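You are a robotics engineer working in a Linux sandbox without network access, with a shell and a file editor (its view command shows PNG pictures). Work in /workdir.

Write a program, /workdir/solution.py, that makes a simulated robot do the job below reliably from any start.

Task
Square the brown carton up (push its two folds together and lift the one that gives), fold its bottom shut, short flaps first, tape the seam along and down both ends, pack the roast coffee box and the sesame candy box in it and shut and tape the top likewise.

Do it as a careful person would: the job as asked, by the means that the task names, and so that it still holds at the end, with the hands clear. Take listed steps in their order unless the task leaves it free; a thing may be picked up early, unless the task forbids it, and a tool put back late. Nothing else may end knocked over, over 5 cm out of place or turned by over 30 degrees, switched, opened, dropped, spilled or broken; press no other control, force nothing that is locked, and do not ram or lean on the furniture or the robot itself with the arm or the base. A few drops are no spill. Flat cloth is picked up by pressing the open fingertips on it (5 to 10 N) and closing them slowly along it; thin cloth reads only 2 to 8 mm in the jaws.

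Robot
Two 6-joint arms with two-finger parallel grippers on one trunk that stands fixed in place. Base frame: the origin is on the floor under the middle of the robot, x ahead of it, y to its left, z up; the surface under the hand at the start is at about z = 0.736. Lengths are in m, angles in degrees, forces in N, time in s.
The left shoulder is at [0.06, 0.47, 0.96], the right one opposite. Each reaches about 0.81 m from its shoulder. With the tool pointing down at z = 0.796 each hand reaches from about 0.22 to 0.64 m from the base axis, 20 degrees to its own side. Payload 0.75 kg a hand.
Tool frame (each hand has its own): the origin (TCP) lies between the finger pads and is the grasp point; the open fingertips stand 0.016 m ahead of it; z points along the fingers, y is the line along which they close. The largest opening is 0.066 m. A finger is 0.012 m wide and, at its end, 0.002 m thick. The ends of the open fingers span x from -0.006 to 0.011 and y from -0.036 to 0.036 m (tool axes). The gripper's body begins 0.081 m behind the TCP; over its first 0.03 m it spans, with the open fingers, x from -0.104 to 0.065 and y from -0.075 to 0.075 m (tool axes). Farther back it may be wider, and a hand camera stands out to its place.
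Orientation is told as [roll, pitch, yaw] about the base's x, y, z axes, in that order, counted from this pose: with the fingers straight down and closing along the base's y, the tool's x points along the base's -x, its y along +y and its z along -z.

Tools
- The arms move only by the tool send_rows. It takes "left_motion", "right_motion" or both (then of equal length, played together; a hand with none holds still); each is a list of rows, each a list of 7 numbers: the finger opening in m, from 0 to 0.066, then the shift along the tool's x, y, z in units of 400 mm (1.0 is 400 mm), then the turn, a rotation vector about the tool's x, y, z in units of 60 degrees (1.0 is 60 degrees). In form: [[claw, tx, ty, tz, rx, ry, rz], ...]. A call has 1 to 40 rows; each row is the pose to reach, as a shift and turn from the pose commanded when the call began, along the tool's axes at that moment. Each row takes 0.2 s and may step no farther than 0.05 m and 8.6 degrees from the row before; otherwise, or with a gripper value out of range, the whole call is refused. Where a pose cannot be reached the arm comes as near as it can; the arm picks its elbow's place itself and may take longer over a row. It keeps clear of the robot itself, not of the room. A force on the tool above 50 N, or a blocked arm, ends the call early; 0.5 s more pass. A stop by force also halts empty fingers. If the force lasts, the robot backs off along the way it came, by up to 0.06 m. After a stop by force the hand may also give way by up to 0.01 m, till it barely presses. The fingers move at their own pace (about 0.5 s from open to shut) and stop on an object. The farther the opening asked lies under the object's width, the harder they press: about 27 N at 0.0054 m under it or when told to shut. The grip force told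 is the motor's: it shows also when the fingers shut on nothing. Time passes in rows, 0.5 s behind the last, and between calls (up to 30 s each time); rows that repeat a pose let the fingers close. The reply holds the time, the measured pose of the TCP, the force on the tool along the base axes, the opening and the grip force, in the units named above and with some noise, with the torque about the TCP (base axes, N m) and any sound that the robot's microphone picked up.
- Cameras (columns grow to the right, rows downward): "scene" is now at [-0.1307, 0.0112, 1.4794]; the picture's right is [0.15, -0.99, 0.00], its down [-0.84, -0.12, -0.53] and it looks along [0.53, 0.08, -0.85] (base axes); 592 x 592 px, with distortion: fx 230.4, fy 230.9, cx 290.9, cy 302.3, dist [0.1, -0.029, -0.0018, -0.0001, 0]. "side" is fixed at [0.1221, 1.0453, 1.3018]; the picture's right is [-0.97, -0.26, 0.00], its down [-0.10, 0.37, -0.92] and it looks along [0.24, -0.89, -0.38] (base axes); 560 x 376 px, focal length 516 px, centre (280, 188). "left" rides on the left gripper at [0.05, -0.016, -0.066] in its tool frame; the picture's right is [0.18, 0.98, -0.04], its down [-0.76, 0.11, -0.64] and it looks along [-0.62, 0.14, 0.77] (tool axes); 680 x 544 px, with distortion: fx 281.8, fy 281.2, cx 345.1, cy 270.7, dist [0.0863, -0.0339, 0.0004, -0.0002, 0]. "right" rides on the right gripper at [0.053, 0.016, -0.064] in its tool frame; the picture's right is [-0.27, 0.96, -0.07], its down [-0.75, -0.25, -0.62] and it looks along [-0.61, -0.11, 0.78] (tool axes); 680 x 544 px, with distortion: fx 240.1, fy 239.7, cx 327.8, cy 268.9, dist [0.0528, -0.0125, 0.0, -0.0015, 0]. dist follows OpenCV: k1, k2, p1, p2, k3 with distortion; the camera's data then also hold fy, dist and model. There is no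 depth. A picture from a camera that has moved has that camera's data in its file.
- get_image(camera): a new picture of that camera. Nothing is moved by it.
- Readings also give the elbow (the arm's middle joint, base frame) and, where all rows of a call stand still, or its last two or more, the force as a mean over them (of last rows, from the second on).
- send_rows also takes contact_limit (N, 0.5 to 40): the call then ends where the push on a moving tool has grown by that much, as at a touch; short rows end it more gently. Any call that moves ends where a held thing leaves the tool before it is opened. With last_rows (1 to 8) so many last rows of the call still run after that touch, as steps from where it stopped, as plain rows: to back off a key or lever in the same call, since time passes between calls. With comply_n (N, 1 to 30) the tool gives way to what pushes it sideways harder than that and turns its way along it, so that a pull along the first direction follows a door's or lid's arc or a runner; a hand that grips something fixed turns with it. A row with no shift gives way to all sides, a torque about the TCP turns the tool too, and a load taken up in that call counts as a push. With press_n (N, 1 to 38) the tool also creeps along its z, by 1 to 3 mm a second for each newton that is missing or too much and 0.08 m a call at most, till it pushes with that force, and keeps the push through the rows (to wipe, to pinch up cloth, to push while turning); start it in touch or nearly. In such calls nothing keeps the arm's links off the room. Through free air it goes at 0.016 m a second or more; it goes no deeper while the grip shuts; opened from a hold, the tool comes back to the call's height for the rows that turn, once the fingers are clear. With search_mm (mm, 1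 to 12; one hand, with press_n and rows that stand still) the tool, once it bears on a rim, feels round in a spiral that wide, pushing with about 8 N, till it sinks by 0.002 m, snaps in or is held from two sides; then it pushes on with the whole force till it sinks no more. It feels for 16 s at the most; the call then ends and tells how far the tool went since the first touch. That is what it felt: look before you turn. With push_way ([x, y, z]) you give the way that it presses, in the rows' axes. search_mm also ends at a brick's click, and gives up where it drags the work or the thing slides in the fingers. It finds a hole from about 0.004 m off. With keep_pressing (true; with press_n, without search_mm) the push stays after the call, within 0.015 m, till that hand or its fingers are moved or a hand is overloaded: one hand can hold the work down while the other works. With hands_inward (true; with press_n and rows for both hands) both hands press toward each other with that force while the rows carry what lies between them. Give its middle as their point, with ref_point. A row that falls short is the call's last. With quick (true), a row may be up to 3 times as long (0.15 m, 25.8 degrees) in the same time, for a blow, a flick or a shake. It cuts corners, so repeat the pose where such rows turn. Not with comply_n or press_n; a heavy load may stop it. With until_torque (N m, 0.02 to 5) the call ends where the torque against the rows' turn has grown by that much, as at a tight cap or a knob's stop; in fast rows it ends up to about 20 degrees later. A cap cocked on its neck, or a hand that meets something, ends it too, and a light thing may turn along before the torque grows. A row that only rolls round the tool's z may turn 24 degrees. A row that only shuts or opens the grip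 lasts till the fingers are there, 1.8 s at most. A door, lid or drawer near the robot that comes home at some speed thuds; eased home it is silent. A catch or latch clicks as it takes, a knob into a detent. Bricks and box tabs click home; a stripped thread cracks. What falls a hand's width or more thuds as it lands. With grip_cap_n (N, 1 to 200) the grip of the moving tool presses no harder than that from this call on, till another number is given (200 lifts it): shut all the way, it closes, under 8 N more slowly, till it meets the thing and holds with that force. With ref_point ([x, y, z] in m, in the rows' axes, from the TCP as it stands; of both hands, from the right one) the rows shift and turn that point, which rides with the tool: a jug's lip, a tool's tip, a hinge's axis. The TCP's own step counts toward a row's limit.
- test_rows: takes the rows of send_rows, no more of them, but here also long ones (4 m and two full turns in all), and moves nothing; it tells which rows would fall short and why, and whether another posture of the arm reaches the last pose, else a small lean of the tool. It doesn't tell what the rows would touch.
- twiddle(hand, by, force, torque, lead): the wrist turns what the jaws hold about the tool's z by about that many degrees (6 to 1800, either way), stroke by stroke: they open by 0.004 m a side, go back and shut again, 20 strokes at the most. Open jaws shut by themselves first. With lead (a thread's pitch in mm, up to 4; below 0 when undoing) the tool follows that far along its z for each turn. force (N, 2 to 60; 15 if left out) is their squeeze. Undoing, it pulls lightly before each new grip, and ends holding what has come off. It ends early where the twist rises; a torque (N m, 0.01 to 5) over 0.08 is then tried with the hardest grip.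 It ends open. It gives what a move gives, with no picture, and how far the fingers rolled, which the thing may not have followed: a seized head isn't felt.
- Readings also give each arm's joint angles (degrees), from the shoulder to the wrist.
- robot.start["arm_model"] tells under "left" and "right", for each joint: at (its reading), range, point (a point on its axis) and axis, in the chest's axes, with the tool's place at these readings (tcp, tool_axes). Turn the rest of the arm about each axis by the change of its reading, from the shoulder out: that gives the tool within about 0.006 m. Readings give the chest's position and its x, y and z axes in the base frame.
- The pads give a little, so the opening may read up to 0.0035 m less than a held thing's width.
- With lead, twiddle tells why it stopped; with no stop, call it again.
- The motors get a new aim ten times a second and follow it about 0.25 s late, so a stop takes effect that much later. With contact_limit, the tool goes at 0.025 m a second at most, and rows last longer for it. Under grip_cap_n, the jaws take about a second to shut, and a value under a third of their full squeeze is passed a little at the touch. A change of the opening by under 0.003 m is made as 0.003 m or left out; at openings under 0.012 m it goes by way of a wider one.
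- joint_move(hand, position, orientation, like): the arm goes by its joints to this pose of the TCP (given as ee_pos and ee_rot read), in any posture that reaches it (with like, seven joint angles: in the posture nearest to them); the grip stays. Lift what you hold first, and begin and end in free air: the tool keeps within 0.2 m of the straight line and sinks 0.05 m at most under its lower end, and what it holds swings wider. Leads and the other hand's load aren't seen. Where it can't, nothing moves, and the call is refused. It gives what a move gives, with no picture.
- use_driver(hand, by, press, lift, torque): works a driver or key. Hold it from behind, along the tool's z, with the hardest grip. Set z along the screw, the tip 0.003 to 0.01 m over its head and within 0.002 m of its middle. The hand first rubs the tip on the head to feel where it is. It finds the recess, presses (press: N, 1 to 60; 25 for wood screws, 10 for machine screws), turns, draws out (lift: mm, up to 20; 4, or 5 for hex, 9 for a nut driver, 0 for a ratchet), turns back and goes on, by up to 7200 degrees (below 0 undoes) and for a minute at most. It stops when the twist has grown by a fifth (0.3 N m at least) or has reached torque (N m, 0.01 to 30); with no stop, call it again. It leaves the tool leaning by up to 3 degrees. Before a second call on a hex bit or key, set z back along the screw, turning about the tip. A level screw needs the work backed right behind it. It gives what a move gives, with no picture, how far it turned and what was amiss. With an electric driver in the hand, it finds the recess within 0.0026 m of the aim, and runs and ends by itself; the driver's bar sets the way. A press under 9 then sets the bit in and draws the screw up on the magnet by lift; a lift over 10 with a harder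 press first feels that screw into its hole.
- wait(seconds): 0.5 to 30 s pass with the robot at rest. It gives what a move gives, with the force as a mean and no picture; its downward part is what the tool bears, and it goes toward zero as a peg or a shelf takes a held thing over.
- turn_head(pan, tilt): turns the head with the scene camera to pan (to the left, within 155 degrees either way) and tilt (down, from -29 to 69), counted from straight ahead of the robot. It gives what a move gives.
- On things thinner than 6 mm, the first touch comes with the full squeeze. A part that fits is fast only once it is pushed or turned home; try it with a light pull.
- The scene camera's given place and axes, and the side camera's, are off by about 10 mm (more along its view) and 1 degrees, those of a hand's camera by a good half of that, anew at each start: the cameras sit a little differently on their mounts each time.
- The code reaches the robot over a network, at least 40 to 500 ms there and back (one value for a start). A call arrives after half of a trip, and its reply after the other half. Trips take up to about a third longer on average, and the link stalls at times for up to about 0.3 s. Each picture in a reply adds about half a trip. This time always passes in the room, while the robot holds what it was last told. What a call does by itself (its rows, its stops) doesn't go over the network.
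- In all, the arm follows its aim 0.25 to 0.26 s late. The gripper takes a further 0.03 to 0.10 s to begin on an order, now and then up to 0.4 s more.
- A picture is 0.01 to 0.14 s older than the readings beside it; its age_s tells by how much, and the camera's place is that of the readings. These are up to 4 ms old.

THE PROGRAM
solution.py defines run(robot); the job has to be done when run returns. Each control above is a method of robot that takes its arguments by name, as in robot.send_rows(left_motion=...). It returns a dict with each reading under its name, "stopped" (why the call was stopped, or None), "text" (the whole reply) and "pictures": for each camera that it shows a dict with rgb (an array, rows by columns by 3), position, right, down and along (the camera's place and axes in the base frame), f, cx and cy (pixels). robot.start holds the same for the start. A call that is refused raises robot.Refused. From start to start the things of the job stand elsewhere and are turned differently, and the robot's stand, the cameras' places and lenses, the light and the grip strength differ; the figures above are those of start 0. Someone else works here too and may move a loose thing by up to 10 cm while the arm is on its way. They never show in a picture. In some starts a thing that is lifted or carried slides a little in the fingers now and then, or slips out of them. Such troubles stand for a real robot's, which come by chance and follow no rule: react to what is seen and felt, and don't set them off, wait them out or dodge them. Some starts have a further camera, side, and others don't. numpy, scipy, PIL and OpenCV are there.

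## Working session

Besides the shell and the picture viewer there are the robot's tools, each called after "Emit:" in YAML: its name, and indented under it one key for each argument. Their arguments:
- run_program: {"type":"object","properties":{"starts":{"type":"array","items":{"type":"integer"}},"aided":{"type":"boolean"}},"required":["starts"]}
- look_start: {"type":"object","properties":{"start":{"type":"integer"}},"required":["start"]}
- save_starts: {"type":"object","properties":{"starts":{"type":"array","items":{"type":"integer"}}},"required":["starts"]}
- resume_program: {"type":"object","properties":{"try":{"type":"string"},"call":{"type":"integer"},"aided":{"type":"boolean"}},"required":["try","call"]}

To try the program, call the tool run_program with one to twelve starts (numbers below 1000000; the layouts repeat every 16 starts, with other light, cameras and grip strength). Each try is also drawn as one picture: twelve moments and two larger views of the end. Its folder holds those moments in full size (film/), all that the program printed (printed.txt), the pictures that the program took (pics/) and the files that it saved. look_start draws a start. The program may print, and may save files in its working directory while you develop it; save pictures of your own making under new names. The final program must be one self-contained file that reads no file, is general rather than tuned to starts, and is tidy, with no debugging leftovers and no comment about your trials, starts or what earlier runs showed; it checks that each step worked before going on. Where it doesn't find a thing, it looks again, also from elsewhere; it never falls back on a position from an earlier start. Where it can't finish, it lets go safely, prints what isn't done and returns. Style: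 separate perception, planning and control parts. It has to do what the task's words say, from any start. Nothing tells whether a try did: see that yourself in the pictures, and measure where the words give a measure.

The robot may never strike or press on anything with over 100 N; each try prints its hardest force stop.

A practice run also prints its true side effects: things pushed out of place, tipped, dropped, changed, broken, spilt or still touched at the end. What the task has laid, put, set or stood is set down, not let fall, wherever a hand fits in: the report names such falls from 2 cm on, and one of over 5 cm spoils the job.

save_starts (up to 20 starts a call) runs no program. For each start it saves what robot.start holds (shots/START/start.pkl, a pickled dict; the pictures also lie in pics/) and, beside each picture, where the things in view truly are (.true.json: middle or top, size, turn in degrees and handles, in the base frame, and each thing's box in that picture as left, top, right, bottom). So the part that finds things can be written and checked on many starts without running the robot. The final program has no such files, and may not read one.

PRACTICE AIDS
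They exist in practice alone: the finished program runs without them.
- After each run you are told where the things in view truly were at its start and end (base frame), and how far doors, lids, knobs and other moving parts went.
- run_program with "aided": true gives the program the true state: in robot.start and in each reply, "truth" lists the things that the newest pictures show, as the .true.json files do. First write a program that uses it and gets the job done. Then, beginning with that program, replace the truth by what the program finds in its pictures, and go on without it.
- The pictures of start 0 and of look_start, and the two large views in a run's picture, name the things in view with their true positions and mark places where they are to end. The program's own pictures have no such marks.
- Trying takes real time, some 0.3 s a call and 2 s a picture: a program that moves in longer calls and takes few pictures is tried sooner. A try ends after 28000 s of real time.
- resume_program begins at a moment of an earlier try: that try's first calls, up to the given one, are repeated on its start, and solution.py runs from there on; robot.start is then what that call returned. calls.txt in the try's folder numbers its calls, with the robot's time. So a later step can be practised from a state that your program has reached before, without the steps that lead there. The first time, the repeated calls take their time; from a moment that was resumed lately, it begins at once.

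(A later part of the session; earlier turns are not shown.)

```bash
cd /workdir; sed -n 520,994p src/h_job.py
```

```text
            bend(-45, -65, -84)
            rig.wait(10)
            bend(-65)
        bend(-47)
        rig.move(left.to(grip=0.03), right.to(grip=0.03), hold=2)
        rig.move(left.to(backed(left.aim, 0.07)), right.to(backed(right.aim, 0.08)))
        require(self.see_carton(goal, OPEN_SPREAD).upper[2] < -33, "the long flap does not stay aside")

    def fold_short_flaps(self):
        """Ends with the open right hand holding both of them down."""
        rig, left, right = self.rig, self.left, self.right
        self.take_flaps(OPEN_SPREAD, {right: lambda carton: [pinching(carton, 1, -25, 0)]})
        rig.move(right.to(push=-10 * Z))
        rim = self.carton.rim
        self.travel(left, raised(on_near_flap(rim, -25, 0.06), 0.05), on_near_flap(rim, 99, 0.044), grip=0.064)
        rig.move(left.to(on_near_flap(rim, -12, 0.055)))
        sweep = [on_near_flap(rim, angle, 0.055 - angle / 9000) for angle in (10, 30, 50, 70, 86, 99)]
        rig.steer(left.to(*sweep), again=1)
        rig.move(left.to(on_near_flap(rim, 99, 0.044, 0.052), grip=0.052))
        left.ease(keep_force=True)
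        rig.move(right.to(push=0))
        rig.move(right.to(grip=0.02), hold=1)
        rig.move(right.to(on_far_flap(rim, -10, 0.055), grip=OPEN), speed=0.05)
        sweep = [on_far_flap(rim, angle, 0.055 - angle / 12000) for angle in (10, 30, 50, 70, 90, 100)]
        rig.steer(right.to(*sweep), left.to())
        rig.steer(right.to(on_far_flap(rim, 98, 0.075), on_short_flaps(rim)), left.to(), speed=0.04, again=1)
        left.ease()
        rig.move(left.to(grip=0.06))
        rig.move(left.to(raised(left.aim, 0.05), leaning(rim, (-0.13, 0.05, 0.13), -26, 10), push=0), speed=0.08)
        rig.steer(right.to(), most=16, again=2)
        self.carton = replace(self.carton, upper=(96, 96, *self.carton.upper[2:]))

    def fold_left_flap(self):
        """Ends with the shut left hand holding it down, and the right hand clear."""
        rig, left, right = self.rig, self.left, self.right

        def way(carton):
            return [by_corner(carton.rim, angle) for angle in np.linspace(carton.upper[3], 58, 6)]

        self.take_flaps(OPEN_SPREAD, {left: way})
        rim = self.carton.rim
        rig.move(left.to(*way(self.carton)))
        for angle, lag, gap in ((63, 15, 0.014), (70, 38, 0.024), (80, 65, 0.03), (90, 102, 0.03), (91, 114, 0.03)):
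            rig.steer(left.to(by_corner(rim, angle, lag, gap), grip=gap), most=6)
        left.ease()
        rig.move(left.to(push=-8 * Z))
        right.ease()
        above = raised(right.aim, 0.04)
        rig.move(right.to(above, shift(*-0.04 * rim[:3, 1]) @ backed(above, 0.08), grip=0.04), speed=0.08)
        for share, gap in ((0.3, 0.027), (0.3, 0.02), (0.5, 0.012), (1, 0)):
            rig.move(left.to(blend(left.aim, on_left_flap(rim, 0), share), grip=gap), speed=0.04)

    def press_left_flap(self):
        """Presses it down again after it has sprung up part of the way."""
        rig, left = self.rig, self.left
        guess, *others = (replace(self.carton, upper=(86, 86, angle, 51)) for angle in (-45, 0, 51))
        rim = self.see_carton(guess, OPEN_SPREAD, or_else=others).rim
        above, *way = (on_left_flap(rim @ shift(y=0.4 * height), height) for height in (0.08, 0.045, 0.02, 0))
        self.travel(left, above, *way, grip=0)
        rig.steer(left.to(*way), most=5)
        left.ease()

    def fold_right_flap(self):
        """Ends with the open left hand astride the seam, holding both long flaps down."""
        rig, left, right = self.rig, self.left, self.right
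        if not left.push.any():
            self.press_left_flap()
        rig.move(left.to(push=-28 * Z))
        rim = self.see_carton(replace(self.carton, upper=(90, 90, self.carton.upper[2], 90)), OPEN_SPREAD).rim
        _, across, height = apply(inverse(rim) @ left.pose, TIP * Z)
        require(across > 0.008 and abs(height) < 0.018, "the left hand slid off its flap")
        sweep = [on_right_flap(rim, angle) for angle in (-45, -15, 5, 25, 45, 62, 78)] + [on_right_flap(rim, 90, 0.05)]
        self.travel(right, on_right_flap(rim, -65, 0.095), *sweep, grip=0)
        rig.steer(right.to(*sweep), most=7)
        right.ease()
        rig.move(right.to(push=-15 * Z))
        rig.move(left.to(push=-3 * Z))
        for share in np.linspace(0, 1, 5):
            tool = blend(on_left_flap(rim, 0.012), astride_seam(rim, 0.012), share)
            rig.move(left.to(tool, grip=share * OPEN), speed=0.05)
        rig.steer(left.to(astride_seam(rim, 0), push=-8 * Z), most=3)
        rig.move(left.to(push=-28 * Z), right.to(push=0))
        rig.move(right.to(backed(right.aim, 0.12)))
        self.park(right)
        self.see_carton(replace(self.carton, upper=SHUT), SHUT_SPREAD)
        require(self.seam_is_held(), "the carton got away from under the left hand")

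    def seam_is_held(self):
        return close_to(self.left.aim, astride_seam(self.carton.rim, 0), 0.03, 15)

    def fold(self):
        self.splay(self.places.sealing)
        self.fold_short_flaps()
        self.fold_left_flap()
        self.attempt(self.fold_right_flap)

    # Taping

    def grip_gun(self, grip, *onward):
        """Shuts the right hand on the handle of the resting gun, unless that turns out to have been moved."""
        rig, right, expected = self.rig, self.right, self.gun
        self.travel(right, raised(expected @ grip, 0.1), expected @ grip, *onward, grip=OPEN)
        if not close_to(self.see_gun(right), expected, 0.015, 8):
            return False
        tool, width = self.gun @ grip, np.ptp(gun_shape(inverse(grip))[0][:, 1])
        rig.steer(right.to(raised(tool, 0.055), grip=width + 0.028), most=2, speed=0.08)
        rig.reach_down(right, tool)
        rig.move(right.to(grip=0), hold=4)
        require(abs(right.gap - width) < 0.006, "the fingers missed the tape gun")
        return True

    def release_gun(self, base, opening, *exits):
        rig, right = self.rig, self.right
        self.gun, self.gun_grip, right.cargo = base, None, right.NOTHING
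        right.ease()
        rig.move(right.to(), hold=1)
        rig.move(right.to(grip=opening), hold=2)
        rig.move(right.to(*exits))

    def drag_gun(self, tools, end):
        """Draws a gun whose handle is out of reach nearer, with the fingertips pressed on its roll."""
        rig, right, (above, down, drawn) = self.rig, self.right, tools
        self.travel(right, *tools, grip=0)
        rig.steer(right.to(above, down), most=2)
        rig.move(right.to(push=-20 * Z))
        rig.steer(right.to(drawn), speed=0.04, again=1)
        right.ease()
        rig.move(right.to(right.pose, push=0))
        rig.move(right.to(raised(right.aim, 0.08)))
        self.gun = end

    def slide_gun(self, goal):
        """Slides or tips the resting gun toward a goal, and tells by what change of its pose that would be undone."""
        right, start = self.right, self.gun
        strokes = GunStrokes(right.model, self.room, self.things("tape gun"))
        stroke = strokes.toward(start, goal)
        if stroke is None:
            self.drag_gun(*strokes.drag(start))
        elif self.grip_gun(stroke.grip, *stroke.tools, *stroke.exits):
            self.rig.steer(right.to(*stroke.tools), most=4, again=1)
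            self.release_gun(stroke.end, OPEN, *stroke.exits)
        else:
            return np.eye(4)
        return inverse(self.gun) @ start

    def lift_gun(self):
        """Picks the gun up; where it lies awkwardly for the grip that it is worked with, it is slid a little first."""
        self.see_gun()
        for _ in range(5):
            place = next(gun_places(self.right.model, self.gun, GUN_GRIP, 7), None)
            require(place is not None, "the tape gun is out of reach")
            if not close_to(place, self.gun, 0.001, 1):
                place = next(gun_places(self.right.model, self.gun, GUN_GRIP, 15), place)
                self.gun_way_back = self.slide_gun(place) @ self.gun_way_back
            elif self.grip_gun(GUN_GRIP):
                self.gun_home, self.gun = self.gun, None
                self.hold_gun(GUN_GRIP)
                self.rig.move(self.right.to(raised(self.right.aim, 0.06)), speed=0.04)
                return self.hold_gun(about_hold(turn_y(-4)) @ GUN_GRIP)
        raise Failure("the tape gun does not stay in its place")

    def bring_gun(self):
        """Brings the gun upright to the carton's far end."""
        rim = self.see_carton(self.carton, SHUT_SPREAD).rim
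        way = (rolling(rim @ shift(y=-0.13), 0.14, 0.02, 0), rolling(rim, 0.14, -TAIL, 0),
               rolling(rim, 0, 0, 0), rolling(rim, -0.126, -TAIL, 58))
        self.travel(self.right, *(gun @ self.gun_grip for gun in way))
        self.see_held_gun()

    def hold_gun(self, grip):
        self.gun_grip = grip
        self.right.cargo = Cargo(filling_spheres(gun_bulk(np.eye(4)), grip), grip[2, :3], GUN_WEIGHT,
                                 apply(inverse(grip), GUN_MIDDLE), apply(inverse(grip), ROLLER))

    def see_held_gun(self):
        base = find_held_gun(self.sight.look(self.right), self.right.pose @ inverse(self.gun_grip))
        require(base is not None, "the tape gun does not sit in the hand")
        self.hold_gun(inverse(base) @ self.right.pose)

    def return_gun(self):
        right, places = self.right, (self.gun_home @ about_hold(turn_z(turn)) for turn in (0, 5, -5, 10, -10))
        tools = ([raised(place @ self.gun_grip, height) for height in (0.05, 0.015, 0)] for place in places)
        way = next((way for way in tools if best_path(right.model, way, PARKED)), None)
        require(way, "the tape gun's place is out of reach")
        self.travel(right, *way)
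        require(right.holds, "the tape gun has left the fingers")
        self.rig.steer(right.to(*way[1:]), most=3, speed=0.04)
        self.release_gun(way[-1] @ inverse(self.gun_grip), 0.05, raised(way[-1], 0.08))

    def restore_gun(self):
        """Sees to it that the gun lies where it is due: it is laid down there, or else slid there and turned over."""
        if self.gun_home is None:
            return
        if self.gun_grip is not None:
            self.return_gun()
        for _ in range(10):
            if close_to(self.see_gun(), self.gun_home, 0.02, 13):
                self.gun_home, self.gun_way_back = None, inverse(self.gun) @ self.gun_home @ self.gun_way_back
                return
            self.slide_gun(self.gun_home)
            self.park(self.right)
        raise Failure("the tape gun is not back in its place")

    def lay_strip(self):
        """Lays one strip up the far end, along the seam and down the near end, and cuts it."""
        rig, left, right, rim = self.rig, self.left, self.right, self.carton.rim
        far, wall = rim[:3, 0], END + ROLLER_RADIUS

        def tool(along, height, tilt=0):
            return rolling(rim, along, height, tilt) @ self.gun_grip

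        def roll(along, height, tilt, push):
            rig.move(right.to(tool(along, height, tilt), push=push), speed=0.035)

        def roller():
            return apply(inverse(rim) @ right.pose, right.cargo.nose)

        rig.listen()
        rig.steer(right.to(shift(*-0.08 * rim[:3, 1]) @ tool(0.145, -0.02), tool(0.14, -TAIL)), most=2, speed=0.08)
        require("thud" not in rig.listen(), "the tape gun has slid in the hand")
        roll(wall, -TAIL, 0, 0)
        for force in (6, 8, 10):
            roll(wall, -TAIL, 0, -force * far)
            if "rip" in rig.listen():
                break
        else:
            raise Failure("the tape does not take")
        right.ease()
        roll(wall, -0.012, 6, -force * far)
        on_wall = roller()[0]
        for height in np.arange(-0.004, 0.03, 0.003):
            roll(wall - 0.004, height, 6, -force * far)
            if roller()[0] < on_wall - 0.009:
                break
        for height in max(height, roller()[2] - 0.002) + np.arange(0, 0.013, 0.003):
            roll(0.108, height, 6, -5 * far)
            if roller()[0] < on_wall - 0.014:
                break
        else:
            raise Failure("the roller is caught at the carton's edge")
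        roll(0.095, ROLLER_RADIUS, 6, -4 * far - 4 * Z)
        roll(0.06, ROLLER_RADIUS, 5, -2 * far - 8 * Z)
        roll(0.02, ROLLER_RADIUS, 5, -2 * far - 12 * Z)
        require("rip" in rig.listen(), "the tape does not unwind")
        rig.move(left.to(push=0))
        rig.move(left.to(raised(left.aim, 0.03)))
        rig.move(left.to(shift(*0.07 * rim[:3, 1]) @ left.aim, beside_seam(rim, 0.025), grip=0))
        rig.move(left.to(beside_seam(rim, 0.005)), speed=0.06)
        rig.move(left.to(push=-25 * Z))
        for along, tilt in ((-0.03, 25), (-0.08, 45), (-0.105, 58)):
            roll(along, ROLLER_RADIUS, tilt, -6 * Z)
        on_top = roller()[2]
        for along in np.arange(-0.111, -0.14, -0.003):
            roll(along, 0, 58, -6 * Z)
            if roller()[2] < on_top - 0.015:
                break
        roll(-wall, -0.02, 58, 4.5 * far)
        give = np.clip(wall + roller()[0], 0, 0.008)
        roll(give - wall, -0.035, 58, 6 * far)
        rig.listen()
        for tilt in (45, 40, 35, 30):
            roll(give - wall, -0.039, tilt, 4 * far)
            if "snap" in rig.listen():
                break
        else:
            raise Failure("the tape was not cut")
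        away = tool(-0.15, 0.01 - TAIL, tilt), shift(*-0.04 * rim[:3, 1]) @ tool(-0.16, 0.04, tilt)
        rig.move(right.to(*away, push=0), speed=0.05)
        rig.move(left.to(push=0))
        rig.move(left.to(backed(left.aim, 0.1)))

    def hold_seam(self):
        """Sets the left hand astride the seam again."""
        self.let_go(self.left)
        rim = self.see_carton(self.carton, SHUT_SPREAD).rim
        self.travel(self.left, astride_seam(rim, 0.07), astride_seam(rim, 0), grip=OPEN)
        self.rig.steer(self.left.to(astride_seam(rim, 0), push=-8 * Z), most=3)
        self.rig.move(self.left.to(push=-28 * Z))

    def tape(self):
        if not self.seam_is_held():
            self.hold_seam()
        if self.gun_grip is None:
            self.restore_gun()
            self.lift_gun()
        self.bring_gun()
        self.lay_strip()
        try:
            self.attempt(self.restore_gun)
        except Failure:
            self.let_go(self.right)
        self.check_seal()

    def check_seal(self):
        """Looks at the seam and the near end from the head, and at the far end from the right hand."""
        right, rim = self.right, self.see_carton(self.carton, SHUT_SPREAD).rim
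        seam = [(along, 0, CARD / 2) for along in np.linspace(-0.1, 0.1, 21)]
        near, far = ([(along, 0, -depth) for depth in np.linspace(0.008, 0.03, 6)] for along in (-END, END))
        view = self.views_of("carton")[0]
        require(taped_share(view, rim, seam) > 0.9, "the seam is not taped all along")
        require(taped_share(view, rim, near) > 0.8, "the near end is not taped")
        eyes = apply(rim, [(0.23, -0.13, 0.1), (0.21, -0.15, 0.09), (0.19, -0.17, 0.06)])
        require(any(taped_share(view, self.see_carton(self.carton, SHUT_SPREAD, right).rim, far) > 0.8
                    for view in self.peer(right, eyes, apply(rim, far[-1]), -Z)), "the far end is not taped")
        self.park(right)

    # Packing

    def push_over_to_left(self):
        """Pushes the carton to where the left hand can lie level at its side."""
        rig, right, goal = self.rig, self.right, self.places.turning
        foot = raised(self.see_carton(self.carton, SHUT_SPREAD).middle, -HALF_TUBE)
        way = unit(foot[:3, 1] + goal[:3, 1]) * max(0.01, (goal - foot)[1, 3])
        goal = pose(foot[:3, 3] + way, goal[:3, :3])
        self.travel(right, clamping(foot, -1, 0, 0.12, 0.035), clamping(goal, -1, 0, 0.088), grip=OPEN)
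        rig.move(right.to(clamping(foot, -1, 0, 0.088, 0.01), clamping(goal, -1, 0, 0.088)), speed=0.04)
        rig.move(right.to(clamping(goal, -1, 0, 0.088, 0.02)))
        self.see_carton(replace(self.carton, middle=raised(goal, HALF_TUBE)), SHUT_SPREAD)

    def turn_over(self):
        rig, left, right, goal = self.rig, self.left, self.right, self.places.turned
        hands = ((left, 1), (right, -1))
        stages = ((0, 0.115), (20, 0.15), (45, 0.162), (90, 0.155), (135, 0.162), (160, 0.15), (180, 0.11))

        def way(side):
            return [clamping(foot, side, *stage) for stage in stages] + [clamping(goal, side, 180, 0.105)]

        self.push_over_to_left()
        foot = raised(self.carton.middle, -HALF_TUBE)
        for arm, side in hands:
            self.travel(arm, clamping(foot, side, 0, 0.12, 0.035), *way(side), grip=0.05 * (side > 0))
        expected, foot = foot, raised(self.see_carton(self.carton, SHUT_SPREAD).middle, -HALF_TUBE)
        require(close_to(foot, expected, 0.015, 6), "the carton was moved")
        rig.steer(*(arm.to(clamping(foot, side, 0, 0.092, 0.012)) for arm, side in hands), most=2)
        rig.move(*(arm.to(clamping(foot, side, 0, 0.092)) for arm, side in hands), speed=0.04)
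        rig.move(*(arm.to(push=-10 * side * foot[:3, 1]) for arm, side in hands))
        rig.move(*(arm.to(*way(side)[:-1]) for arm, side in hands), speed=0.08)
        rig.move(*(arm.to(way(side)[-1], clamping(goal, side, 180, 0.086), push=-10 * side * goal[:3, 1])
                   for arm, side in hands), speed=0.03)
        rig.move(left.to(push=0), right.to(push=0))
        rig.move(*(arm.to(clamping(goal, side, 180, 0.09, 0.02), clamping(goal, side, 180, 0.15, 0.04))
                   for arm, side in hands), speed=0.06)
        self.see_carton(Carton(goal, lower=90), OPEN_SPREAD)

    def lower_box(self, along):
        """Sets the held box crosswise in the carton and tells whether it went in; else it is taken out again."""
        rig, left, (box, grip) = self.rig, self.left, self.held_box
        entry = np.clip(along, 0, 0.02)

        def tool(along, height):
            return stowed(self.carton, box, along, height) @ grip

        self.travel(left, tool(entry, 0.2), tool(entry, 0.085), tool(along, 0))
        self.see_carton(self.carton, OPEN_SPREAD)
        try:
            for height in (0.18, 0.13, 0.085, 0.065, 0.035, 0.012, 0):
                rig.steer(left.to(tool(entry if height > 0.08 else along, height)), most=2, speed=0.07)
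                if left.lag[2] < -0.016:
                    return False
            self.release_box(left)
            return True
        finally:
            way_out = (tool(entry, up) for up in (0.085, 0.19) if up > height)
            rig.move(left.to(backed(left.aim, 0.035), *way_out), speed=0.08)

    def pack(self, name):
        """Sets a box in the carton, at its near end or else beside what is in it."""
        if name not in self.boxes and self.see_packed(name):
            return
        self.see_box(name)
        if not self.grasps(self.left, name, PACKING_GRIPS):
            self.set_aside(name)
        self.take_box(self.left, name, PACKING_GRIPS)
        along = -0.06
        for taken in self.packed.values():
            along = np.copysign(np.clip(0.083 - abs(taken), 0.016, 0.06), -taken)
        places = np.clip(along + np.sign(along) * np.array([0, -0.01, 0.015, 0.03]), -0.068, 0.068)
        require(any(map(self.lower_box, places)), f"the {name} does not go in")
        require(self.see_packed(name), f"the {name} is not in the carton")

    def see_packed(self, name):
        """Looks for a box in the carton from the left hand, from more than one side because the boxes are glossy."""
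        middle = self.see_carton(self.carton, OPEN_SPREAD).middle
        eyes = apply(middle, [(0.05, 0.04, 0.28), (0, 0.11, 0.28), (-0.05, 0.05, 0.28)])
        for view in self.peer(self.left, eyes, middle[:3, 3], -middle[:3, 1]):
            along = find_packed(view, self.carton, name)
            if along is not None:
                self.packed[name] = along
                return True
        return False

    # Keeping order

    def tidy_up(self):
        """Takes the hands away, and slides the gun back by as much as it has been shifted in the course of the job."""
        if self.gun_home is None:
            self.gun_home = self.gun
        self.gun_home, self.gun_way_back = self.gun_home @ self.gun_way_back, np.eye(4)
        self.park(self.left, self.right)
        self.restore_gun()

    def clear_hand(self, arm):
        """Sets down what the hand still holds, or else draws it back from what it touches."""
        arm.ease()
        self.rig.move(arm.to(arm.pose, push=0), hold=5 if arm.cargo.weight else 0)
        if arm.holds and arm.cargo.weight:
            self.rig.move(arm.to(raised(arm.aim, 0.03)), speed=0.05)
            if self.held_box is None:
                return self.return_gun()
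            box = self.held_box[0]
            places = parking_places(self.room, self.left.model, self.places, box, self.things())
            return self.put_box(arm, [box.base, *places])
        if arm.cargo.weight:
            self.held_box, self.gun_grip, arm.cargo = None, None, arm.NOTHING
        if arm.holds:
            self.rig.move(arm.to(grip=min(OPEN, arm.gap + 0.025)), hold=2)
        self.rig.move(arm.to(backed(arm.aim, 0.07)), speed=0.06, grip_cap_n=FULL_SQUEEZE)

    def let_go(self, *arms):
        for arm in arms:
            for _ in range(TRIES):
                with suppress(Failure):
                    self.clear_hand(arm)
                if not arm.cargo.weight:
                    break
        for arm in arms:
            with suppress(Failure):
                self.park(arm)

    def attempt(self, step, *arguments):
        """Does a step; where it fails, the hands let go and begin it anew. Flaps that wait for their tape stay held."""
        for left in range(TRIES, 0, -1):
            try:
                return step(*arguments)
            except Failure as failure:
                if left == 1:
                    raise
                print(f"Trying again, because {failure}")
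                self.let_go(*([self.right] if step == self.tape else self.rig.arms))
                require(self.held_box is None, "a box could not be set down")

    def steps(self):
        """What has to be done, in its order, with the step that does it and that step's arguments."""
        return {"find the carton": [self.calibrate],
                "find the other things": [self.choose_places],
                "set one box ready": [self.make_room],
                "set the other box ready": [self.make_room],
                "lay the carton out": [self.lay_out],
                "measure the work place": [self.calibrate_again],
                "open the carton": [self.open_up],
                "stand it up": [self.stand_up],
                "square it": [self.square_up],
                "fold the bottom shut": [self.fold],
                "tape the bottom": [self.tape],
                "turn the carton over": [self.turn_over],
                "spread its top flaps": [lambda: self.splay(self.places.packing)],
                "pack the roast coffee box": [self.pack, "roast coffee box"],
                "pack the sesame candy box": [self.pack, "sesame candy box"],
                "fold the top shut": [self.fold],
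                "tape the top": [self.tape],
                "put the tape gun back": [self.tidy_up]}


def run(robot):
    job = Job(robot)
    undone = job.steps()
    try:
        for what, step in job.steps().items():
            job.attempt(*step)
            del undone[what]
    except Exception as trouble:
        print(f"Giving up, because {trouble}. Not done: {'; '.join(undone)}.")
        job.let_go(*job.rig.arms)
    else:
        print("The carton is packed, shut and taped.")
```

```bash
cd /workdir; cat dev/fin.py; cat dev/gunmap.py; for s in 263 264 268 271; do echo == $s; cat runs/129_start$s/printed.txt; ls runs/129_start$s; done
```

```text
"""end state of unaided runs: last head picture and last right-hand picture"""
from lib import *
import glob
T=[];N=[]
for r in sorted(glob.glob(f'/workdir/runs/{sys.argv[1]}')):
    f=sorted(glob.glob(r+'/pics/*_scene.png'),key=lambda f:int(f.split('/')[-1].split('_')[0]))[-1]; c=json.load(open(f[:-3]+'json')); d=np.array([.385,-.065,.80])-c['position']
    u,v=(int(c[k]+c['f']*(d@c[a])/(d@c['along'])) for k,a in(('cx','right'),('cy','down')))
    T.append(cv2.resize(cv2.imread(f)[v-45:v+45,u-52:u+52],None,fx=3,fy=3,interpolation=cv2.INTER_CUBIC))
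    f=[f for f in sorted(glob.glob(r+'/pics/*_right.png'),key=lambda f:int(f.split('/')[-1].split('_')[0])) if json.load(open(f[:-3]+'json'))['along'][1]>.4][-1]; T.append(cv2.imread(f)[70:330,250:550]); N+=[r.split('start')[-1],'']
sheet(T,6,208,180,names=N)
"""kinematic dry run of the gun's recovery from random landings"""
from harness import *
import glob,collections
rng=np.random.default_rng(1); S={}
for f in sorted(glob.glob('/workdir/runs/*/fold.pkl')+glob.glob('/workdir/runs/*/fold2.pkl')):
    if int(f[14:17])>=88: S[int(re.search(r'start(\d+)',f)[1])%16,f.endswith('2.pkl')]=f[14:-4]
N=int(sys.argv[1]); part=int(sys.argv[2]); C=collections.Counter()
for (k,top),r in sorted(S.items()):
    if top!=part: continue
    J=state(r); home=J.gun; b=J.room.bench; m=J.right.model; P=GunStrokes(m,J.room,J.things('tape gun'))
    place=next(gun_places(m,home,GUN_GRIP,7))
    if not close_to(place,home,.001,1):
        place=next(gun_places(m,home,GUN_GRIP,15),place); print(k,'first slide',[s is not None and close_to(s.end,g,.001,.5) for s,g in((P.toward(home,place),place),(P.toward(place,home),home))]); home=place
    for side in GUN_RESTS:
        for i in range(N):
            while True:
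                v=(rng.uniform(.36,.68),rng.uniform(-.68,-.2),b,rng.uniform(-180,180)); g=placed(v)@GUN_RESTS[side]
                if P.gap(g)>-.005 and Plan.at(J.room.inside,g[:3,3])[0]>.04: break
            s=''; t=time.time()
            for n in range(10):
                if close_to(g,home,.02,13): break
                st=P.toward(g,home); sd=gun_side(g)
                if st is None:
                    tools,e=P.drag(g)
                    if not best_path(m,tools,PARKED): s+='X'; break
                    g=e; s+='d'
                elif gun_side(st.end)!=sd:
                    g=gun_footing(st.end)@shift(y=dict(belly=.025,back=-.02).get(sd,0))@GUN_RESTS[gun_side(st.end)]; s+='T'
                else: g=st.end; s+='s'
            ok=close_to(g,home,.02,13); C[side,ok]+=1; C['n',side]+=len(s)
            if not ok or len(s)>6: print(k,side,np.round(v,2),s,ok,placing(gun_footing(g)).round(2),'home',placing(home).round(2),f'{time.time()-t:.0f}s',flush=True)
print(sorted(C.items(),key=str))
== 263
Trying again, because the seam is not taped all along
Trying again, because stopped in row 1 (right hand): the held thing left the tool; the commanded pose is now the measured one
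Trying again, because the far end is not taped
Trying again, because the far end is not taped
Trying again, because stopped in row 1 (right hand): the held thing left the tool; the commanded pose is now the measured one
The carton is packed, shut and taped.
calls.txt
film
film.png
pics
printed.txt
solution.py
== 264
Trying again, because the seam is not taped all along
The carton is packed, shut and taped.
calls.txt
film
film.png
pics
printed.txt
solution.py
== 268
Trying again, because the fingers came down on something
Trying again, because the fingers came down on something
Trying again, because the fingers came down on something
The carton is packed, shut and taped.
calls.txt
film
film.png
pics
printed.txt
solution.py
== 271
Trying again, because the tape gun is out of reach
Trying again, because the tape gun is out of reach
Trying again, because the tape gun is out of reach
Giving up, because the tape gun is out of reach. Not done: tape the bottom; turn the carton over; spread its top flaps; pack the roast coffee box; pack the sesame candy box; fold the top shut; tape the top; put the tape gun back.
calls.txt
film
film.png
pics
printed.txt
solution.py
```

```bash
cd /workdir; cat src/g_control.py
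```

```text
# ----------------------------------------------------------------------------
# Control: the soft joints are led ahead by what their load and friction take
# ----------------------------------------------------------------------------

@dataclass
class Move:
    arm: "Arm"
    poses: list
    grip: float
    push: np.ndarray


@dataclass
class Cargo:
    """What a hand carries, in its tool frame: its bulk, its upper side, its weight, and where it presses."""

    spheres: np.ndarray
    top: tuple = (0, 0, 0)
    weight: float = 0.0
    middle: tuple = (0, 0, 0)
    nose: tuple = (0, 0, 0)


class Arm:
    """What an arm reads, where it is meant to be, and what it has been told so as to get there."""

    GIVE = np.array([0.9, 0.3, 0.3, 1.1, 0.5, 4.0])
    SAG = np.array([0.75, 0.165, 0.2, 0.8, 0.35, 2.5])
    FRICTION = np.array([0.25, 0.06, 0.28, 0.15, 0.1, 0.37])
    LOAD_FRICTION = np.array([0.1, 0.107, 0.11, 0.15, 0.05, 0.0])
    NOTHING = Cargo(np.zeros((0, 4)))
    EMPTY_GAP = 0.0012

    def __init__(self, name, start):
        self.name = name
        self.told = self.model = Kinematics(name, start)
        self.cargo = self.NOTHING
        self.read(start)
        self.grip = min(self.gap, OPEN)
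        self.stay()

    def read(self, reply):
        self.q = np.delete(reply[self.name + "_joint angles"], 2)
        self.gap = reply[self.name + "_finger_gap"]

    def stopped(self):
        """After a stop the robot orders about what holds the arm where it is; later rows count from there."""
        order = self.q - self.SAG * self.told.weight_torques(self.q)
        self.sent, self.adrift = self.told.tool(order), True
        return order

    def stay(self):
        self.aim_q, self.order_q = self.q, self.stopped()
        self.push, self.bias, self.way = np.zeros(3), np.zeros(6), np.zeros(6)

    @property
    def pose(self):
        return self.model.tool(self.q)

    @property
    def aim(self):
        return self.model.tool(self.aim_q)

    @property
    def lag(self):
        return (self.aim - self.pose)[:3, 3]

    @property
    def holds(self):
        return self.grip == 0 and self.gap > self.EMPTY_GAP

    def spheres(self, q):
        links = self.model.links(q)
        carried = np.c_[apply(links[4], self.cargo.spheres[:, :3]), self.cargo.spheres[:, 3]]
        return np.r_[arm_spheres(links, self.grip), carried]

    def to(self, *poses, grip=None, push=None):
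        """A move through these poses; the opening and the force to push with stay unless given."""
        return Move(self, list(poses) or [self.aim], self.grip if grip is None else grip,
                    self.push if push is None else push * np.ones(3))

    def lead(self, q, push):
        """Sets the joint angles to order so that the arm comes to rest at q, pushing."""
        jacobian = self.told.jacobian(q)
        self.way = np.clip(self.way + (q - self.aim_q + self.SAG * ((push - self.push) @ jacobian[:3])) / 0.15, -1, 1)
        axes, weight = self.told.tool(q)[:3, :3], -self.cargo.weight * Z
        torque = np.cross(axes @ self.cargo.middle, weight) - np.cross(axes @ self.cargo.nose, push)
        load = self.told.weight_torques(q) + np.r_[weight - push, torque] @ jacobian
        self.aim_q, self.push = q, push
        self.order_q = q - self.SAG * load + (self.FRICTION + self.LOAD_FRICTION * abs(load)) * self.way + self.bias

    def force_of(self, bias):
        return np.linalg.lstsq(self.told.jacobian(self.q)[:3].T, bias / self.GIVE, rcond=None)[0]

    def insist(self, most):
        """Leads further by what the joints fell short, up to so many newtons."""
        bias = self.bias + 0.8 * (self.aim_q - self.q)
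        self.bias = bias * min(1, most / (norm(self.force_of(bias)) + 1e-9))

    def ease(self, keep_force=False):
        self.push = self.push + keep_force * self.force_of(self.bias)
        self.bias = np.zeros(6)


class Rig:
    """Both arms and the cameras."""

    MOST_ROWS = 40

    def __init__(self, robot):
        self.robot = robot
        self.left, self.right = self.arms = [Arm(name, robot.start) for name in HANDS]
        self.heard = ""

    def other(self, arm):
        return self.right if arm is self.left else self.left

    def call(self, name, **arguments):
        reply = getattr(self.robot, name)(**arguments)
        self.heard += " " + str(reply.get("heard") or "")
        if "left_ee_pos" in reply:
            for arm in self.arms:
                arm.read(reply)
        return reply

    def halt(self, reason, moving):
        """After a stop the arms that moved stay where they are, and the other one takes up its hold again."""
        for arm in self.arms:
            if arm in moving or arm.name + " hand" in reason:
                arm.stay()
        if self.send(self.resumed({})):
            for arm in self.arms:
                arm.stay()
        raise Stopped(reason)

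    def listen(self):
        """What has been heard since the last time of asking."""
        heard, self.heard = self.heard, ""
        return heard

    def picture(self, camera):
        return self.call("get_image", camera=camera)["pictures"][camera]

    def wait(self, seconds):
        self.call("wait", seconds=seconds)

    def anchor(self, arm):
        """Gives the arm its order anew as an absolute one, so that later rows count from a known pose."""
        tool = arm.told.tool(arm.order_q)
        with suppress(self.robot.Refused):
            reply = self.call("joint_move", hand=arm.name, position=tool[:3, 3].tolist(),
                              orientation=told_angles(tool).tolist(), like=np.insert(arm.order_q, 2, 0).tolist())
            arm.sent, arm.adrift = tool, False
            if reply["stopped"]:
                self.halt(reply["stopped"], [arm])

    def send(self, orders, **options):
        """Sends each arm its list of (pose, opening), and tells why the robot stopped, if it did."""
        motions = {}
        for arm, rows in orders.items():
            steps = [(inverse(arm.sent) @ tool, grip) for tool, grip in rows]
            motions[arm.name + "_motion"] = [
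                np.r_[grip, step[:3, 3] / 0.4, rotation_between(np.eye(4), step) / 60].tolist() for step, grip in steps]
        try:
            reply = self.call("send_rows", **motions, **options)
        except self.robot.Refused as refusal:
            for arm in orders:
                arm.aim_q = arm.order_q = arm.q
            raise Stopped(str(refusal)) from refusal
        for arm, rows in orders.items():
            arm.sent, arm.grip = rows[-1]
        if "out of reach" in reply["text"] and not reply["stopped"]:
            for arm in orders:
                arm.stay()
            raise FellShort("a pose was out of reach")
        return reply["stopped"]

    def perform(self, orders, **options):
        """Sends lists of any length. A stop because open or empty fingers came off something is passed over."""
        while any(orders.values()):
            holding = [arm for arm, rows in orders.items() if arm.holds and rows[-1][1] == 0]
            stop = self.send({arm: rows[:self.MOST_ROWS] for arm, rows in orders.items()}, **options)
            parted = re.search(r"row (\d+).*held thing left", stop or "")
            if not stop:
                orders = {arm: rows[self.MOST_ROWS:] for arm, rows in orders.items()}
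            elif parted and all(self.other(arm).name + " hand" in stop for arm in holding):
                orders, options = self.resumed({arm: rows[int(parted[1]) - 1:] for arm, rows in orders.items()}), {}
            else:
                self.halt(stop, orders)

    def resumed(self, orders):
        """What is left of stopped orders, with a lead-in from where both hands have come to rest."""
        orders = {arm: orders.get(arm) or [(arm.sent, arm.grip)] for arm in self.arms}
        for arm in self.arms:
            arm.stopped()
        count = max(steps_between(arm.sent, rows[0][0], 0.03, 6) for arm, rows in orders.items())
        return {arm: [(blend(arm.sent, rows[0][0], step / count), rows[0][1]) for step in range(1, count)]
                + padded(rows, max(map(len, orders.values()))) for arm, rows in orders.items()}

    def play(self, tracks, **options):
        """Leads each arm through its list of (joint angles, opening, push), all of one length."""
        orders = {arm: [] for arm in tracks}
        for points in zip(*tracks.values()):
            starts = [arm.order_q for arm in tracks]
            for arm, (q, _, push) in zip(tracks, points):
                arm.lead(q, push)
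            count = max(rows_between(arm.told, start, arm.order_q) for arm, start in zip(tracks, starts))
            for arm, start, (_, grip, _) in zip(tracks, starts, points):
                orders[arm] += [(arm.told.tool(q), grip) for q in np.linspace(start, arm.order_q, count + 1)[1:]]
        self.perform(orders, **options)

    def move(self, *moves, speed=0.1, turn=25, hold=0, **options):
        """Takes the hands together along straight lines; hold adds rows at the end, for the fingers."""
        legs = max(len(move.poses) for move in moves)
        ways = [padded([move.arm.aim] + move.poses, legs + 1) for move in moves]
        counts = [max(steps_between(way[leg], way[leg + 1], speed * ROW_TIME, turn * ROW_TIME) for way in ways)
                  for leg in range(legs)]
        ramp = max(1, *(int(norm(move.push - move.arm.push) / 3) for move in moves))
        tracks = {}
        for move, way in zip(moves, ways):
            arm = move.arm
            path = follow(arm.model, arm.aim_q, way, counts)
            if path is None:
                raise Failure(f"the {arm.name} hand cannot reach {way[-1][:3, 3].round(2)}")
            tracks[arm] = [(q, move.grip, arm.push + (move.push - arm.push) * min(1, row / ramp))
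                           for row, q in enumerate(padded(path, max(len(path), ramp) + hold), 1)]
        self.play(tracks, **options)

    def steer(self, *moves, most=8, again=0, speed=0.05):
        """Like move, but makes up after each pose for what the hands were pushed aside."""
        legs = max(len(move.poses) for move in moves) + again
        for leg in range(legs):
            self.move(*(replace(move, poses=[padded(move.poses, legs)[leg]]) for move in moves), speed=speed)
            for move in moves:
                move.arm.insist(most)

    def reach_down(self, arm, tool):
        """Takes open fingers round a thing, feeling whether they come down on it."""
        for short in (0.012, 0):
            self.move(arm.to(backed(tool, short)), speed=0.05, contact_limit=35)
            if norm(arm.lag) > 0.009:
                raise Stopped("the fingers came down on something")

    def hoist(self, arm, height):
        """Lifts a load; an arm that is stretched too far to bear it draws it nearer first."""
        homeward = shift(*0.03 * unit((arm.model.shoulder - arm.aim[:3, 3]) * (1, 1, 0)))
        self.move(arm.to(raised(arm.aim, 0.025)), speed=0.05)
        for _ in range(4):
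            if arm.lag[2] > 0.009:
                self.move(arm.to(homeward @ arm.aim), speed=0.05)
        self.move(arm.to(raised(arm.aim, height - 0.025)), speed=0.05)

    def swing(self, arm, path, grip=None):
        """Takes one arm through a list of joint angles, with a pause at each so that it cuts no corner."""
        self.play({arm: [(q, arm.grip if grip is None else grip, np.zeros(3)) for q in np.repeat(path, 2, axis=0)]})
        if arm.adrift:
            self.anchor(arm)


class Sight:
    """Takes pictures and turns them into views, with the cameras where the calibration puts them."""

    def __init__(self, rig):
        self.rig, self.scene_camera = rig, None
        self.whites = {name: [] for name in ("scene", *HANDS)}

    def shot(self, arm=None):
        name = arm.name if arm else "scene"
        picture = self.rig.picture(name)
        camera, q = told_camera(picture), None
        if arm:
            q = arm.told.nearest(camera @ inverse(arm.told.mount), arm.q)
            q = arm.q if q is None else q
            camera = arm.model.camera(q)
        elif self.scene_camera is not None:
            camera = self.scene_camera
        whites = self.whites[name]
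        view = View(picture, camera, np.median(whites, axis=0) if len(whites) > 2 else None)
        whites.append(view.white)
        view.hide(np.vstack([arm_spheres(each.model.links(each.q), each.gap) for each in self.rig.arms]))
        return name, q, view

    def look(self, *arms):
        """Views from the head and from these hands."""
        self.rig.wait(0.5)
        return [self.shot(arm)[2] for arm in (None, *arms)]
```

```bash
cd /workdir/dev; sed -i "s/^for r in sorted(glob.glob(f'\/workdir\/runs\/{sys.argv\[1\]}')):/for r in sorted(glob.glob(f'\/workdir\/runs\/{sys.argv[1]}')):\n    if 'Giving up' in open(r+'\/printed.txt').read(): continue/" fin.py; python3 fin.py '129*'
```

```text
(no output)
```

View /tmp/m.png

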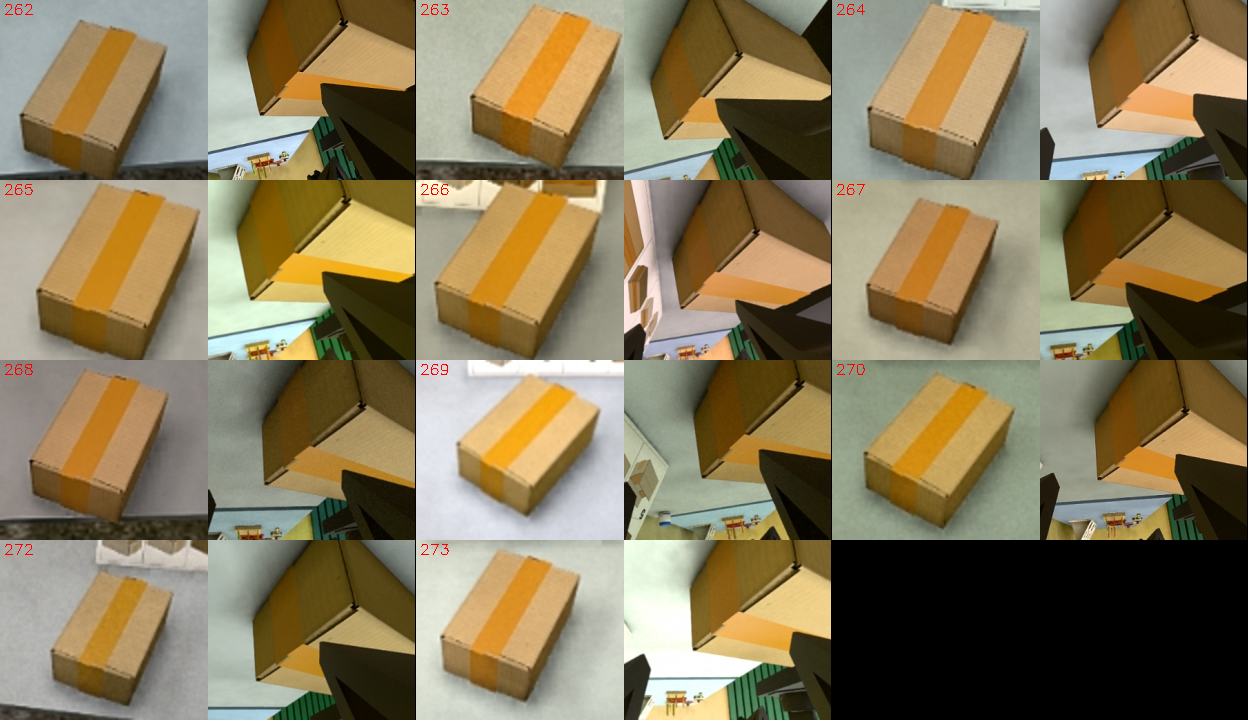

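```bash
cd /workdir; cat dev/harness.py; cat dev/mk.sh; ls runs/129_start271/pics | tail -12; ls shots | head -50
```

```text
"""dev harness: runs Job steps with logging, pickles state at step boundaries"""
from lib import *
import lib,os,re,traceback
K=int(re.search(r'start(\d+)',os.getcwd()).group(1)) if 'start' in os.getcwd() else 0
G=dict(n=0,A=None,truth={},t=0,seen=0,reply=None); LOG=None
def log(*a,show=False):
    s=' '.join(str(x) for x in a); LOG.write(s+'\n'); LOG.flush()
    if show: print(s)
def where():
    return '<'.join(f'{f.name}:{f.lineno}' for f in [f for f in traceback.extract_stack() if '_job' in f.filename and f.name not in('<lambda>','attempt')][::-1][:3])
class Proxy:
    def __init__(s,robot): s.r=robot; s.start=robot.start; s.Refused=robot.Refused
    def __getattr__(s,name):
        def f(**k):
            try: r=getattr(s.r,name)(**k)
            except s.r.Refused as e: G['n']+=REFUSED_COUNTS; log('REFUSED',name,where(),e,show=True); raise
            G['n']+=1; G['t']=r.get('time_s',G['t'])
            if name=='get_image':
                if k['camera']=='scene': G['truth']={}
                G['truth'].update({t['name']:t for t in r.get('truth') or []})
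            else: G['reply']=r
            if r.get('stopped') or 'out of reach' in r['text']: log('STOP',G['n'],where(),' '.join(l for l in r['text'].split('\n') if not re.match('time_s|chest|head|(left|right)_(ee|ft|gr|el|fi|jo)|.*joints allow|stops so far',l))[:200],show=True); log('   q',r.get('left_joint angles'),r.get('right_joint angles'))
            if r.get('heard'): log('  heard',G['n'],r['heard'])
            return r
        return f
REFUSED_COUNTS=0
def mine(p): return apply(G['A'],p) if G['A'] is not None else np.array(p)
def align(base):
    T=G['truth']; t=T.get('brown carton')
    if not t: return
    c=np.array(t['centre'])-0.002*Z; yaw=t['yaw']; w=T.get('brown carton back wall')
    if w: d=np.array(w['pivot'])-c; yaw=atan2(d[1],d[0])
    G['A']=base@inverse(placed((*c,yaw))); log('align',(base[:3,3]-c)*1e3,round(heading(G['A']),2))
def mm(v): return np.round(np.asarray(v)*1e3).astype(int)
def angles(): return ' '.join(''.join(w[0] for w in n.split()[2:])+f"={t['now']:.0f}" for n,t in sorted(G['truth'].items()) if 'now' in t)
def true_roller():
    J=G['J']; t=G['truth'].get('red tape gun')
    if not t or J.gun_grip is None: return ''
    r=J.right.pose@inverse(J.gun_grip); a,b=apply(r,(0,0,.029)),apply(r,(-.094,-.017,.029)); A,B=mine(t['centre']),mine(t['handles'][0])
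    R=Rotation.align_vectors([A-B],[a-b])[0].as_matrix()
    return 'true'+str(mm(apply(inverse(J.carton.rim),A+R@(apply(r,ROLLER)-a))))
def compare(J,kind,r,a):
    T=G['truth']; dy=heading(G['A']) if G['A'] is not None else 0
    if kind=='see_flat':
        t=T.get('brown carton'); return [flat_shape(r)],f'{r[:3,3]} {heading(r):.1f}'+(f" err {mm(r[:3,3]+.002*Z-mine(t['centre']))} {wrap(heading(r)-t['yaw']-dy):.1f}" if t else '')
    if kind=='see_box':
        t=T.get(r.name); return [r.shape()],f'{r.name[:6]} {r.base[:3,3]} {heading(r.base):.0f}'+(f" err {mm(r.base[:3,3]+r.size[2]/2*Z-mine(t['centre']))} {wrap(heading(r.base)-t['yaw']-dy,180):.1f} size {mm(r.size-t['size'])}" if t else '')
    if kind in('see_gun','see_held_gun'):
        if kind=='see_held_gun': r=J.right.pose@inverse(J.gun_grip)
        t=T.get('red tape gun'); s=f'{r[:3,3]} {heading(r):.0f}' if kind=='see_gun' else f'in hand {mm((J.gun_grip-GUN_GRIP)[:3,3])} {rotation_between(GUN_GRIP,J.gun_grip).round(1)}'
        return [gun_shape(r)],s+(f" err {mm(apply(r,(0,0,.029))-mine(t['centre']))} handle {mm(apply(r,(-.094,-.017,.029))-mine(t['handles'][0]))}" if t else '')
    S=r.shape(); C=np.array([s.mean(0) for s in S]); E=[]
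    for n,t in T.items():
        if n.startswith('brown') and 'centre' in t and (n.endswith('wall') or n=='brown carton'): d=C[::3]-mine(t['centre']); E.append(str(mm(d[norm(d).argmin()])))
    return [S],f'{r.middle[:3,3]} h{heading(r.middle):.1f} tilt{acos(abs(r.middle[2,2])):.0f} c{r.corner:.0f} {np.round(r.upper).astype(int)} err {"".join(E)} | {angles()}'
def hook():
    lib.print=lambda *a:log(G['n'],*[str(x)[:90] for x in a],show=True)
    look=Sight.look
    def look2(s,*a): G['views']=v=look(s,*a); return v
    Sight.look=look2
    def wrap_see(cls,kind):
        f=getattr(cls,kind)
        def g(J,*a,**k):
            LAST.clear(); t0=time.process_time(); r=None
            try: r=f(J,*a,**k); shapes,s=compare(J,kind,r,a); return r
            except Failure as e:
                shapes,s=compare(J,kind,a[0],a) if kind=='see_carton' else ([],''); s=f'FAILED ({e}) guess '+s; raise
            finally:
                if 's' in locals():
                    log(f"{G['n']} {kind} [{where()}] {s} sup {[round(x.support,2) for x in LAST]} {time.process_time()-t0:.1f}s",show=SHOW)
                    sheet([draw(v,shapes,3 if i==0 else 1,60) for i,v in enumerate(G['views'])],len(G['views']),520,460,f"v{G['n']:03d}_{kind[4:]}.png")
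                    pickle.dump(dict(views=[slim(v) for v in G['views']],things=J.things(dict(see_box=a and a[0],see_gun='tape gun',see_held_gun='tape gun').get(kind,'carton')),args=[x for x in a if not isinstance(x,Arm)],k=k,bench=J.room.bench,room=J.room,truth=G['truth'],A=G['A'],result=r,tools=[x.pose for x in J.rig.arms]),open(f"v{G['n']:03d}_{kind[4:]}.pkl",'wb'))
        setattr(cls,kind,g)
    for kind in('see_flat','see_carton','see_box','see_gun','see_held_gun'): wrap_see(Job if kind in Job.__dict__ else Workshop,kind)
    bs=lib.find_packed
    def bs2(v,c,n): pickle.dump((slim(v),c),open(f"in{G['n']}.pkl",'wb')); log('share',n,[bs(v,c,m) for m in BOX_SIZES]); return bs(v,c,n)
    lib.find_packed=bs2
    play=Rig.play
    def play2(R,tracks,**o):
        try: play(R,tracks,**o)
        finally:
            r=G['reply']
            with open('rec.pkl','ab') as fh:
                for a in tracks: pickle.dump(dict(n=G['n'],where=where(),arm=a.name,aim=a.aim_q,order=a.order_q,q=a.q,way=a.way,push=a.push,bias=a.bias,w=a.cargo.weight,grav=a.told.weight_torques(a.q),J=a.told.jacobian(a.q),F=np.r_[r[a.name+'_ft_force'],r[a.name+'_ft_torque']],stop=r['stopped'],track=np.array([p[0] for p in tracks[a]]),R=a.told.tool(a.q)[:3,:3],mid=a.cargo.middle,nose=a.cargo.nose),fh)
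            log(f"  {G['n']} {G['t']:.0f}s [{where()}]",' | '.join(f"{a.name[0]} {mm(a.pose[:3,3])} lag{mm(a.lag)} F{np.round(r[a.name+'_ft_force']).astype(int)} g{a.gap*1e3:.1f}/{r[a.name+'_gripper_force']:.0f}N"+(f" nose{mm(apply(inverse(G['J'].carton.rim)@a.pose,a.cargo.nose))}" if a.cargo.weight>3 else '') for a in tracks))
        if any(w in where() for w in WATCH): R.picture('scene'); t=G['truth'].get('brown carton'); log('     ',t and (mm(mine(t['centre'])),t['yaw'],t['tilt']),angles(),true_roller())
    Rig.play=play2
    init=View.__init__
    def init2(v,p,c,w=None): v.src=(p,w); init(v,p,c,w)
    View.__init__=init2
def slim(v): return (v.src,v.camera,np.packbits(v.hidden))
def fat(s):
    v=View(s[0][0],s[1],s[0][1]); v.hidden=np.unpackbits(s[2])[:v.hidden.size].reshape(v.hidden.shape); return v
def drop_at(fn,text,share,hand='left',skip=0):
    """test of recoveries: opens the fingers part way through the move made on the source line holding text"""
    src=open('/workdir/src/h_job.py').read().split('\n'); perform=Rig.perform; left=[skip+1]
    def p2(R,orders,**o):
        hit=any(f.name==fn and text in src[f.lineno-1] for f in traceback.extract_stack() if '_job' in f.filename)
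        left[0]-=hit
        if not hit or left[0]: return perform(R,orders,**o)
        left[0]=-1; a=getattr(R,hand); n=max(1,int(share*len(orders[a]))); perform(R,{x:r[:n] for x,r in orders.items()})
        perform(R,{a:[(a.sent,OPEN)]*8}); log('DROPPED',G['n'],show=True); a.stay(); raise Stopped('dropped for a test')
    Rig.perform=p2
SHOW=False; WATCH=[]
def go(robot,resume=None,last=None,watch=(),show=False,extra=None):
    global LOG,SHOW
    LOG=open('log.txt','w'); SHOW=show; WATCH[:]=watch; hook(); P=Proxy(robot); done=None
    if resume:
        J,g,done=pickle.load(open(f'/workdir/runs/{resume}.pkl','rb')); G.update(g); J.rig.robot=P; J.__dict__.setdefault('squeezes',GENTLE_SQUEEZES); J.fold_heights=cycle((.002,.004,0,.003)); J.__dict__.setdefault('calibrated_at',np.eye(4))
        log('resumed dq',[np.abs(np.delete(robot.start[a.name+'_joint angles'],2)-a.q).max() for a in J.rig.arms] if 'left_ee_pos' in robot.start else '',show=True)
    else:
        J=Job(P); G['truth']={t['name']:t for t in robot.start.get('truth') or []}
    G['J']=J; steps=dev_steps(J); names=[n for n,_ in steps]
    for n,f in steps[names.index(done)+1 if done else 0:] if last!=done or not done else []:
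        log('==',n)
        try: f()
        except Exception as e:
            log('FAIL',n,repr(e),G['n'],traceback.format_exc() if not isinstance(e,Failure) else [f.lineno for f in traceback.extract_tb(e.__traceback__) if '_job' in f.filename],show=True); return
        if G['A'] is None or n=='recal': align(J.flat)
        J.rig.wait(0.5); J.rig.robot=None; fh=J.__dict__.pop('fold_heights'); pickle.dump((J,{k:G[k] for k in('n','A','t')},n),open(f'{n}.pkl','wb')); J.rig.robot=P; J.fold_heights=fh
        log(f"done {n}: call {G['n']} t={G['t']:.0f}"); pass
        if n==last: break
    print('reached',n if 'n' in locals() else '',G['n'],G['t'])
    if extra: extra(J)
def gun_drops(count,seed=0,then_tape=True):
    """test of the gun's recovery: lets it fall at places along its way to the carton"""
    def f(J):
        rng=np.random.default_rng(seed+K); r=J.right
        for i in range(count):
            try:
                J.attempt_=J.lift_gun(); rim=J.carton.rim; home=J.gun_home
                goal=best_path(r.model,[rolling(rim@shift(y=-.13),.14,rng.uniform(-.02,.04),0)@J.gun_grip],r.aim_q)[0]
                q=r.aim_q+rng.uniform(.7,1)*(goal-r.aim_q)+rng.normal(size=6)*(0,0,0,0,6,22)-(0,2,4,0,0,8)
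                J.swing(r,q); J.rig.move(r.to(grip=OPEN),hold=8); J.gun_grip,r.cargo=None,r.NOTHING
            except Failure as e: log('test: ',e,show=True)
            J.let_go(r); n=G['n']; S=[]; see=J.see_gun
            def see2(*a):
                g=see(*a)
                if not a: S.append(f'{gun_side(g)}@{mm(g[:2,3])//10}h{heading(g):.0f}')
                return g
            J.see_gun=see2
            try:
                for left in(2,1,0):
                    try: J.restore_gun(); break
                    except Failure as e:
                        log('  retry',G['n'],e,show=True); J.let_go(r)
                        if not left: log('drop',i,'LOST',n,*S[:9],show=True); return
            finally: del J.see_gun
            log('drop',i,n,*S,show=True)
        if then_tape: J.attempt(J.tape); J.attempt(J.tidy_up); print('taped')
    return f
def fail_at(**plan):
    """test of retries: the n-th checks whose complaint holds the word fail"""
    req=lib.require; seen=dict.fromkeys(plan,0)
    def r(c,s):
        for k in plan:
            if k in s:
                seen[k]+=1
                if seen[k] in plan[k]: raise Failure(f'TEST({bool(c)}) '+s)
        req(c,s)
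    lib.require=r
#!/bin/bash
# usage: mk.sh "resume='056_start1/cal',last='room'"
cat > /workdir/solution.py <<EOT
import sys; sys.path.insert(0,'/workdir/dev')
from harness import *
def run(robot): go(robot,$1)
EOT
343_scene.json
343_scene.png
346_scene.json
346_scene.png
347_right.json
347_right.png
352_scene.json
352_scene.png
355_scene.json
355_scene.png
356_right.json
356_right.png
0
1
10
100
101
102
103
104
105
106
107
108
109
11
110
111
112
113
114
115
116
117
118
119
12
120
121
122
123
124
125
126
127
128
129
13
130
131
132
133
134
135
136
137
138
139
14
15
16
17
```

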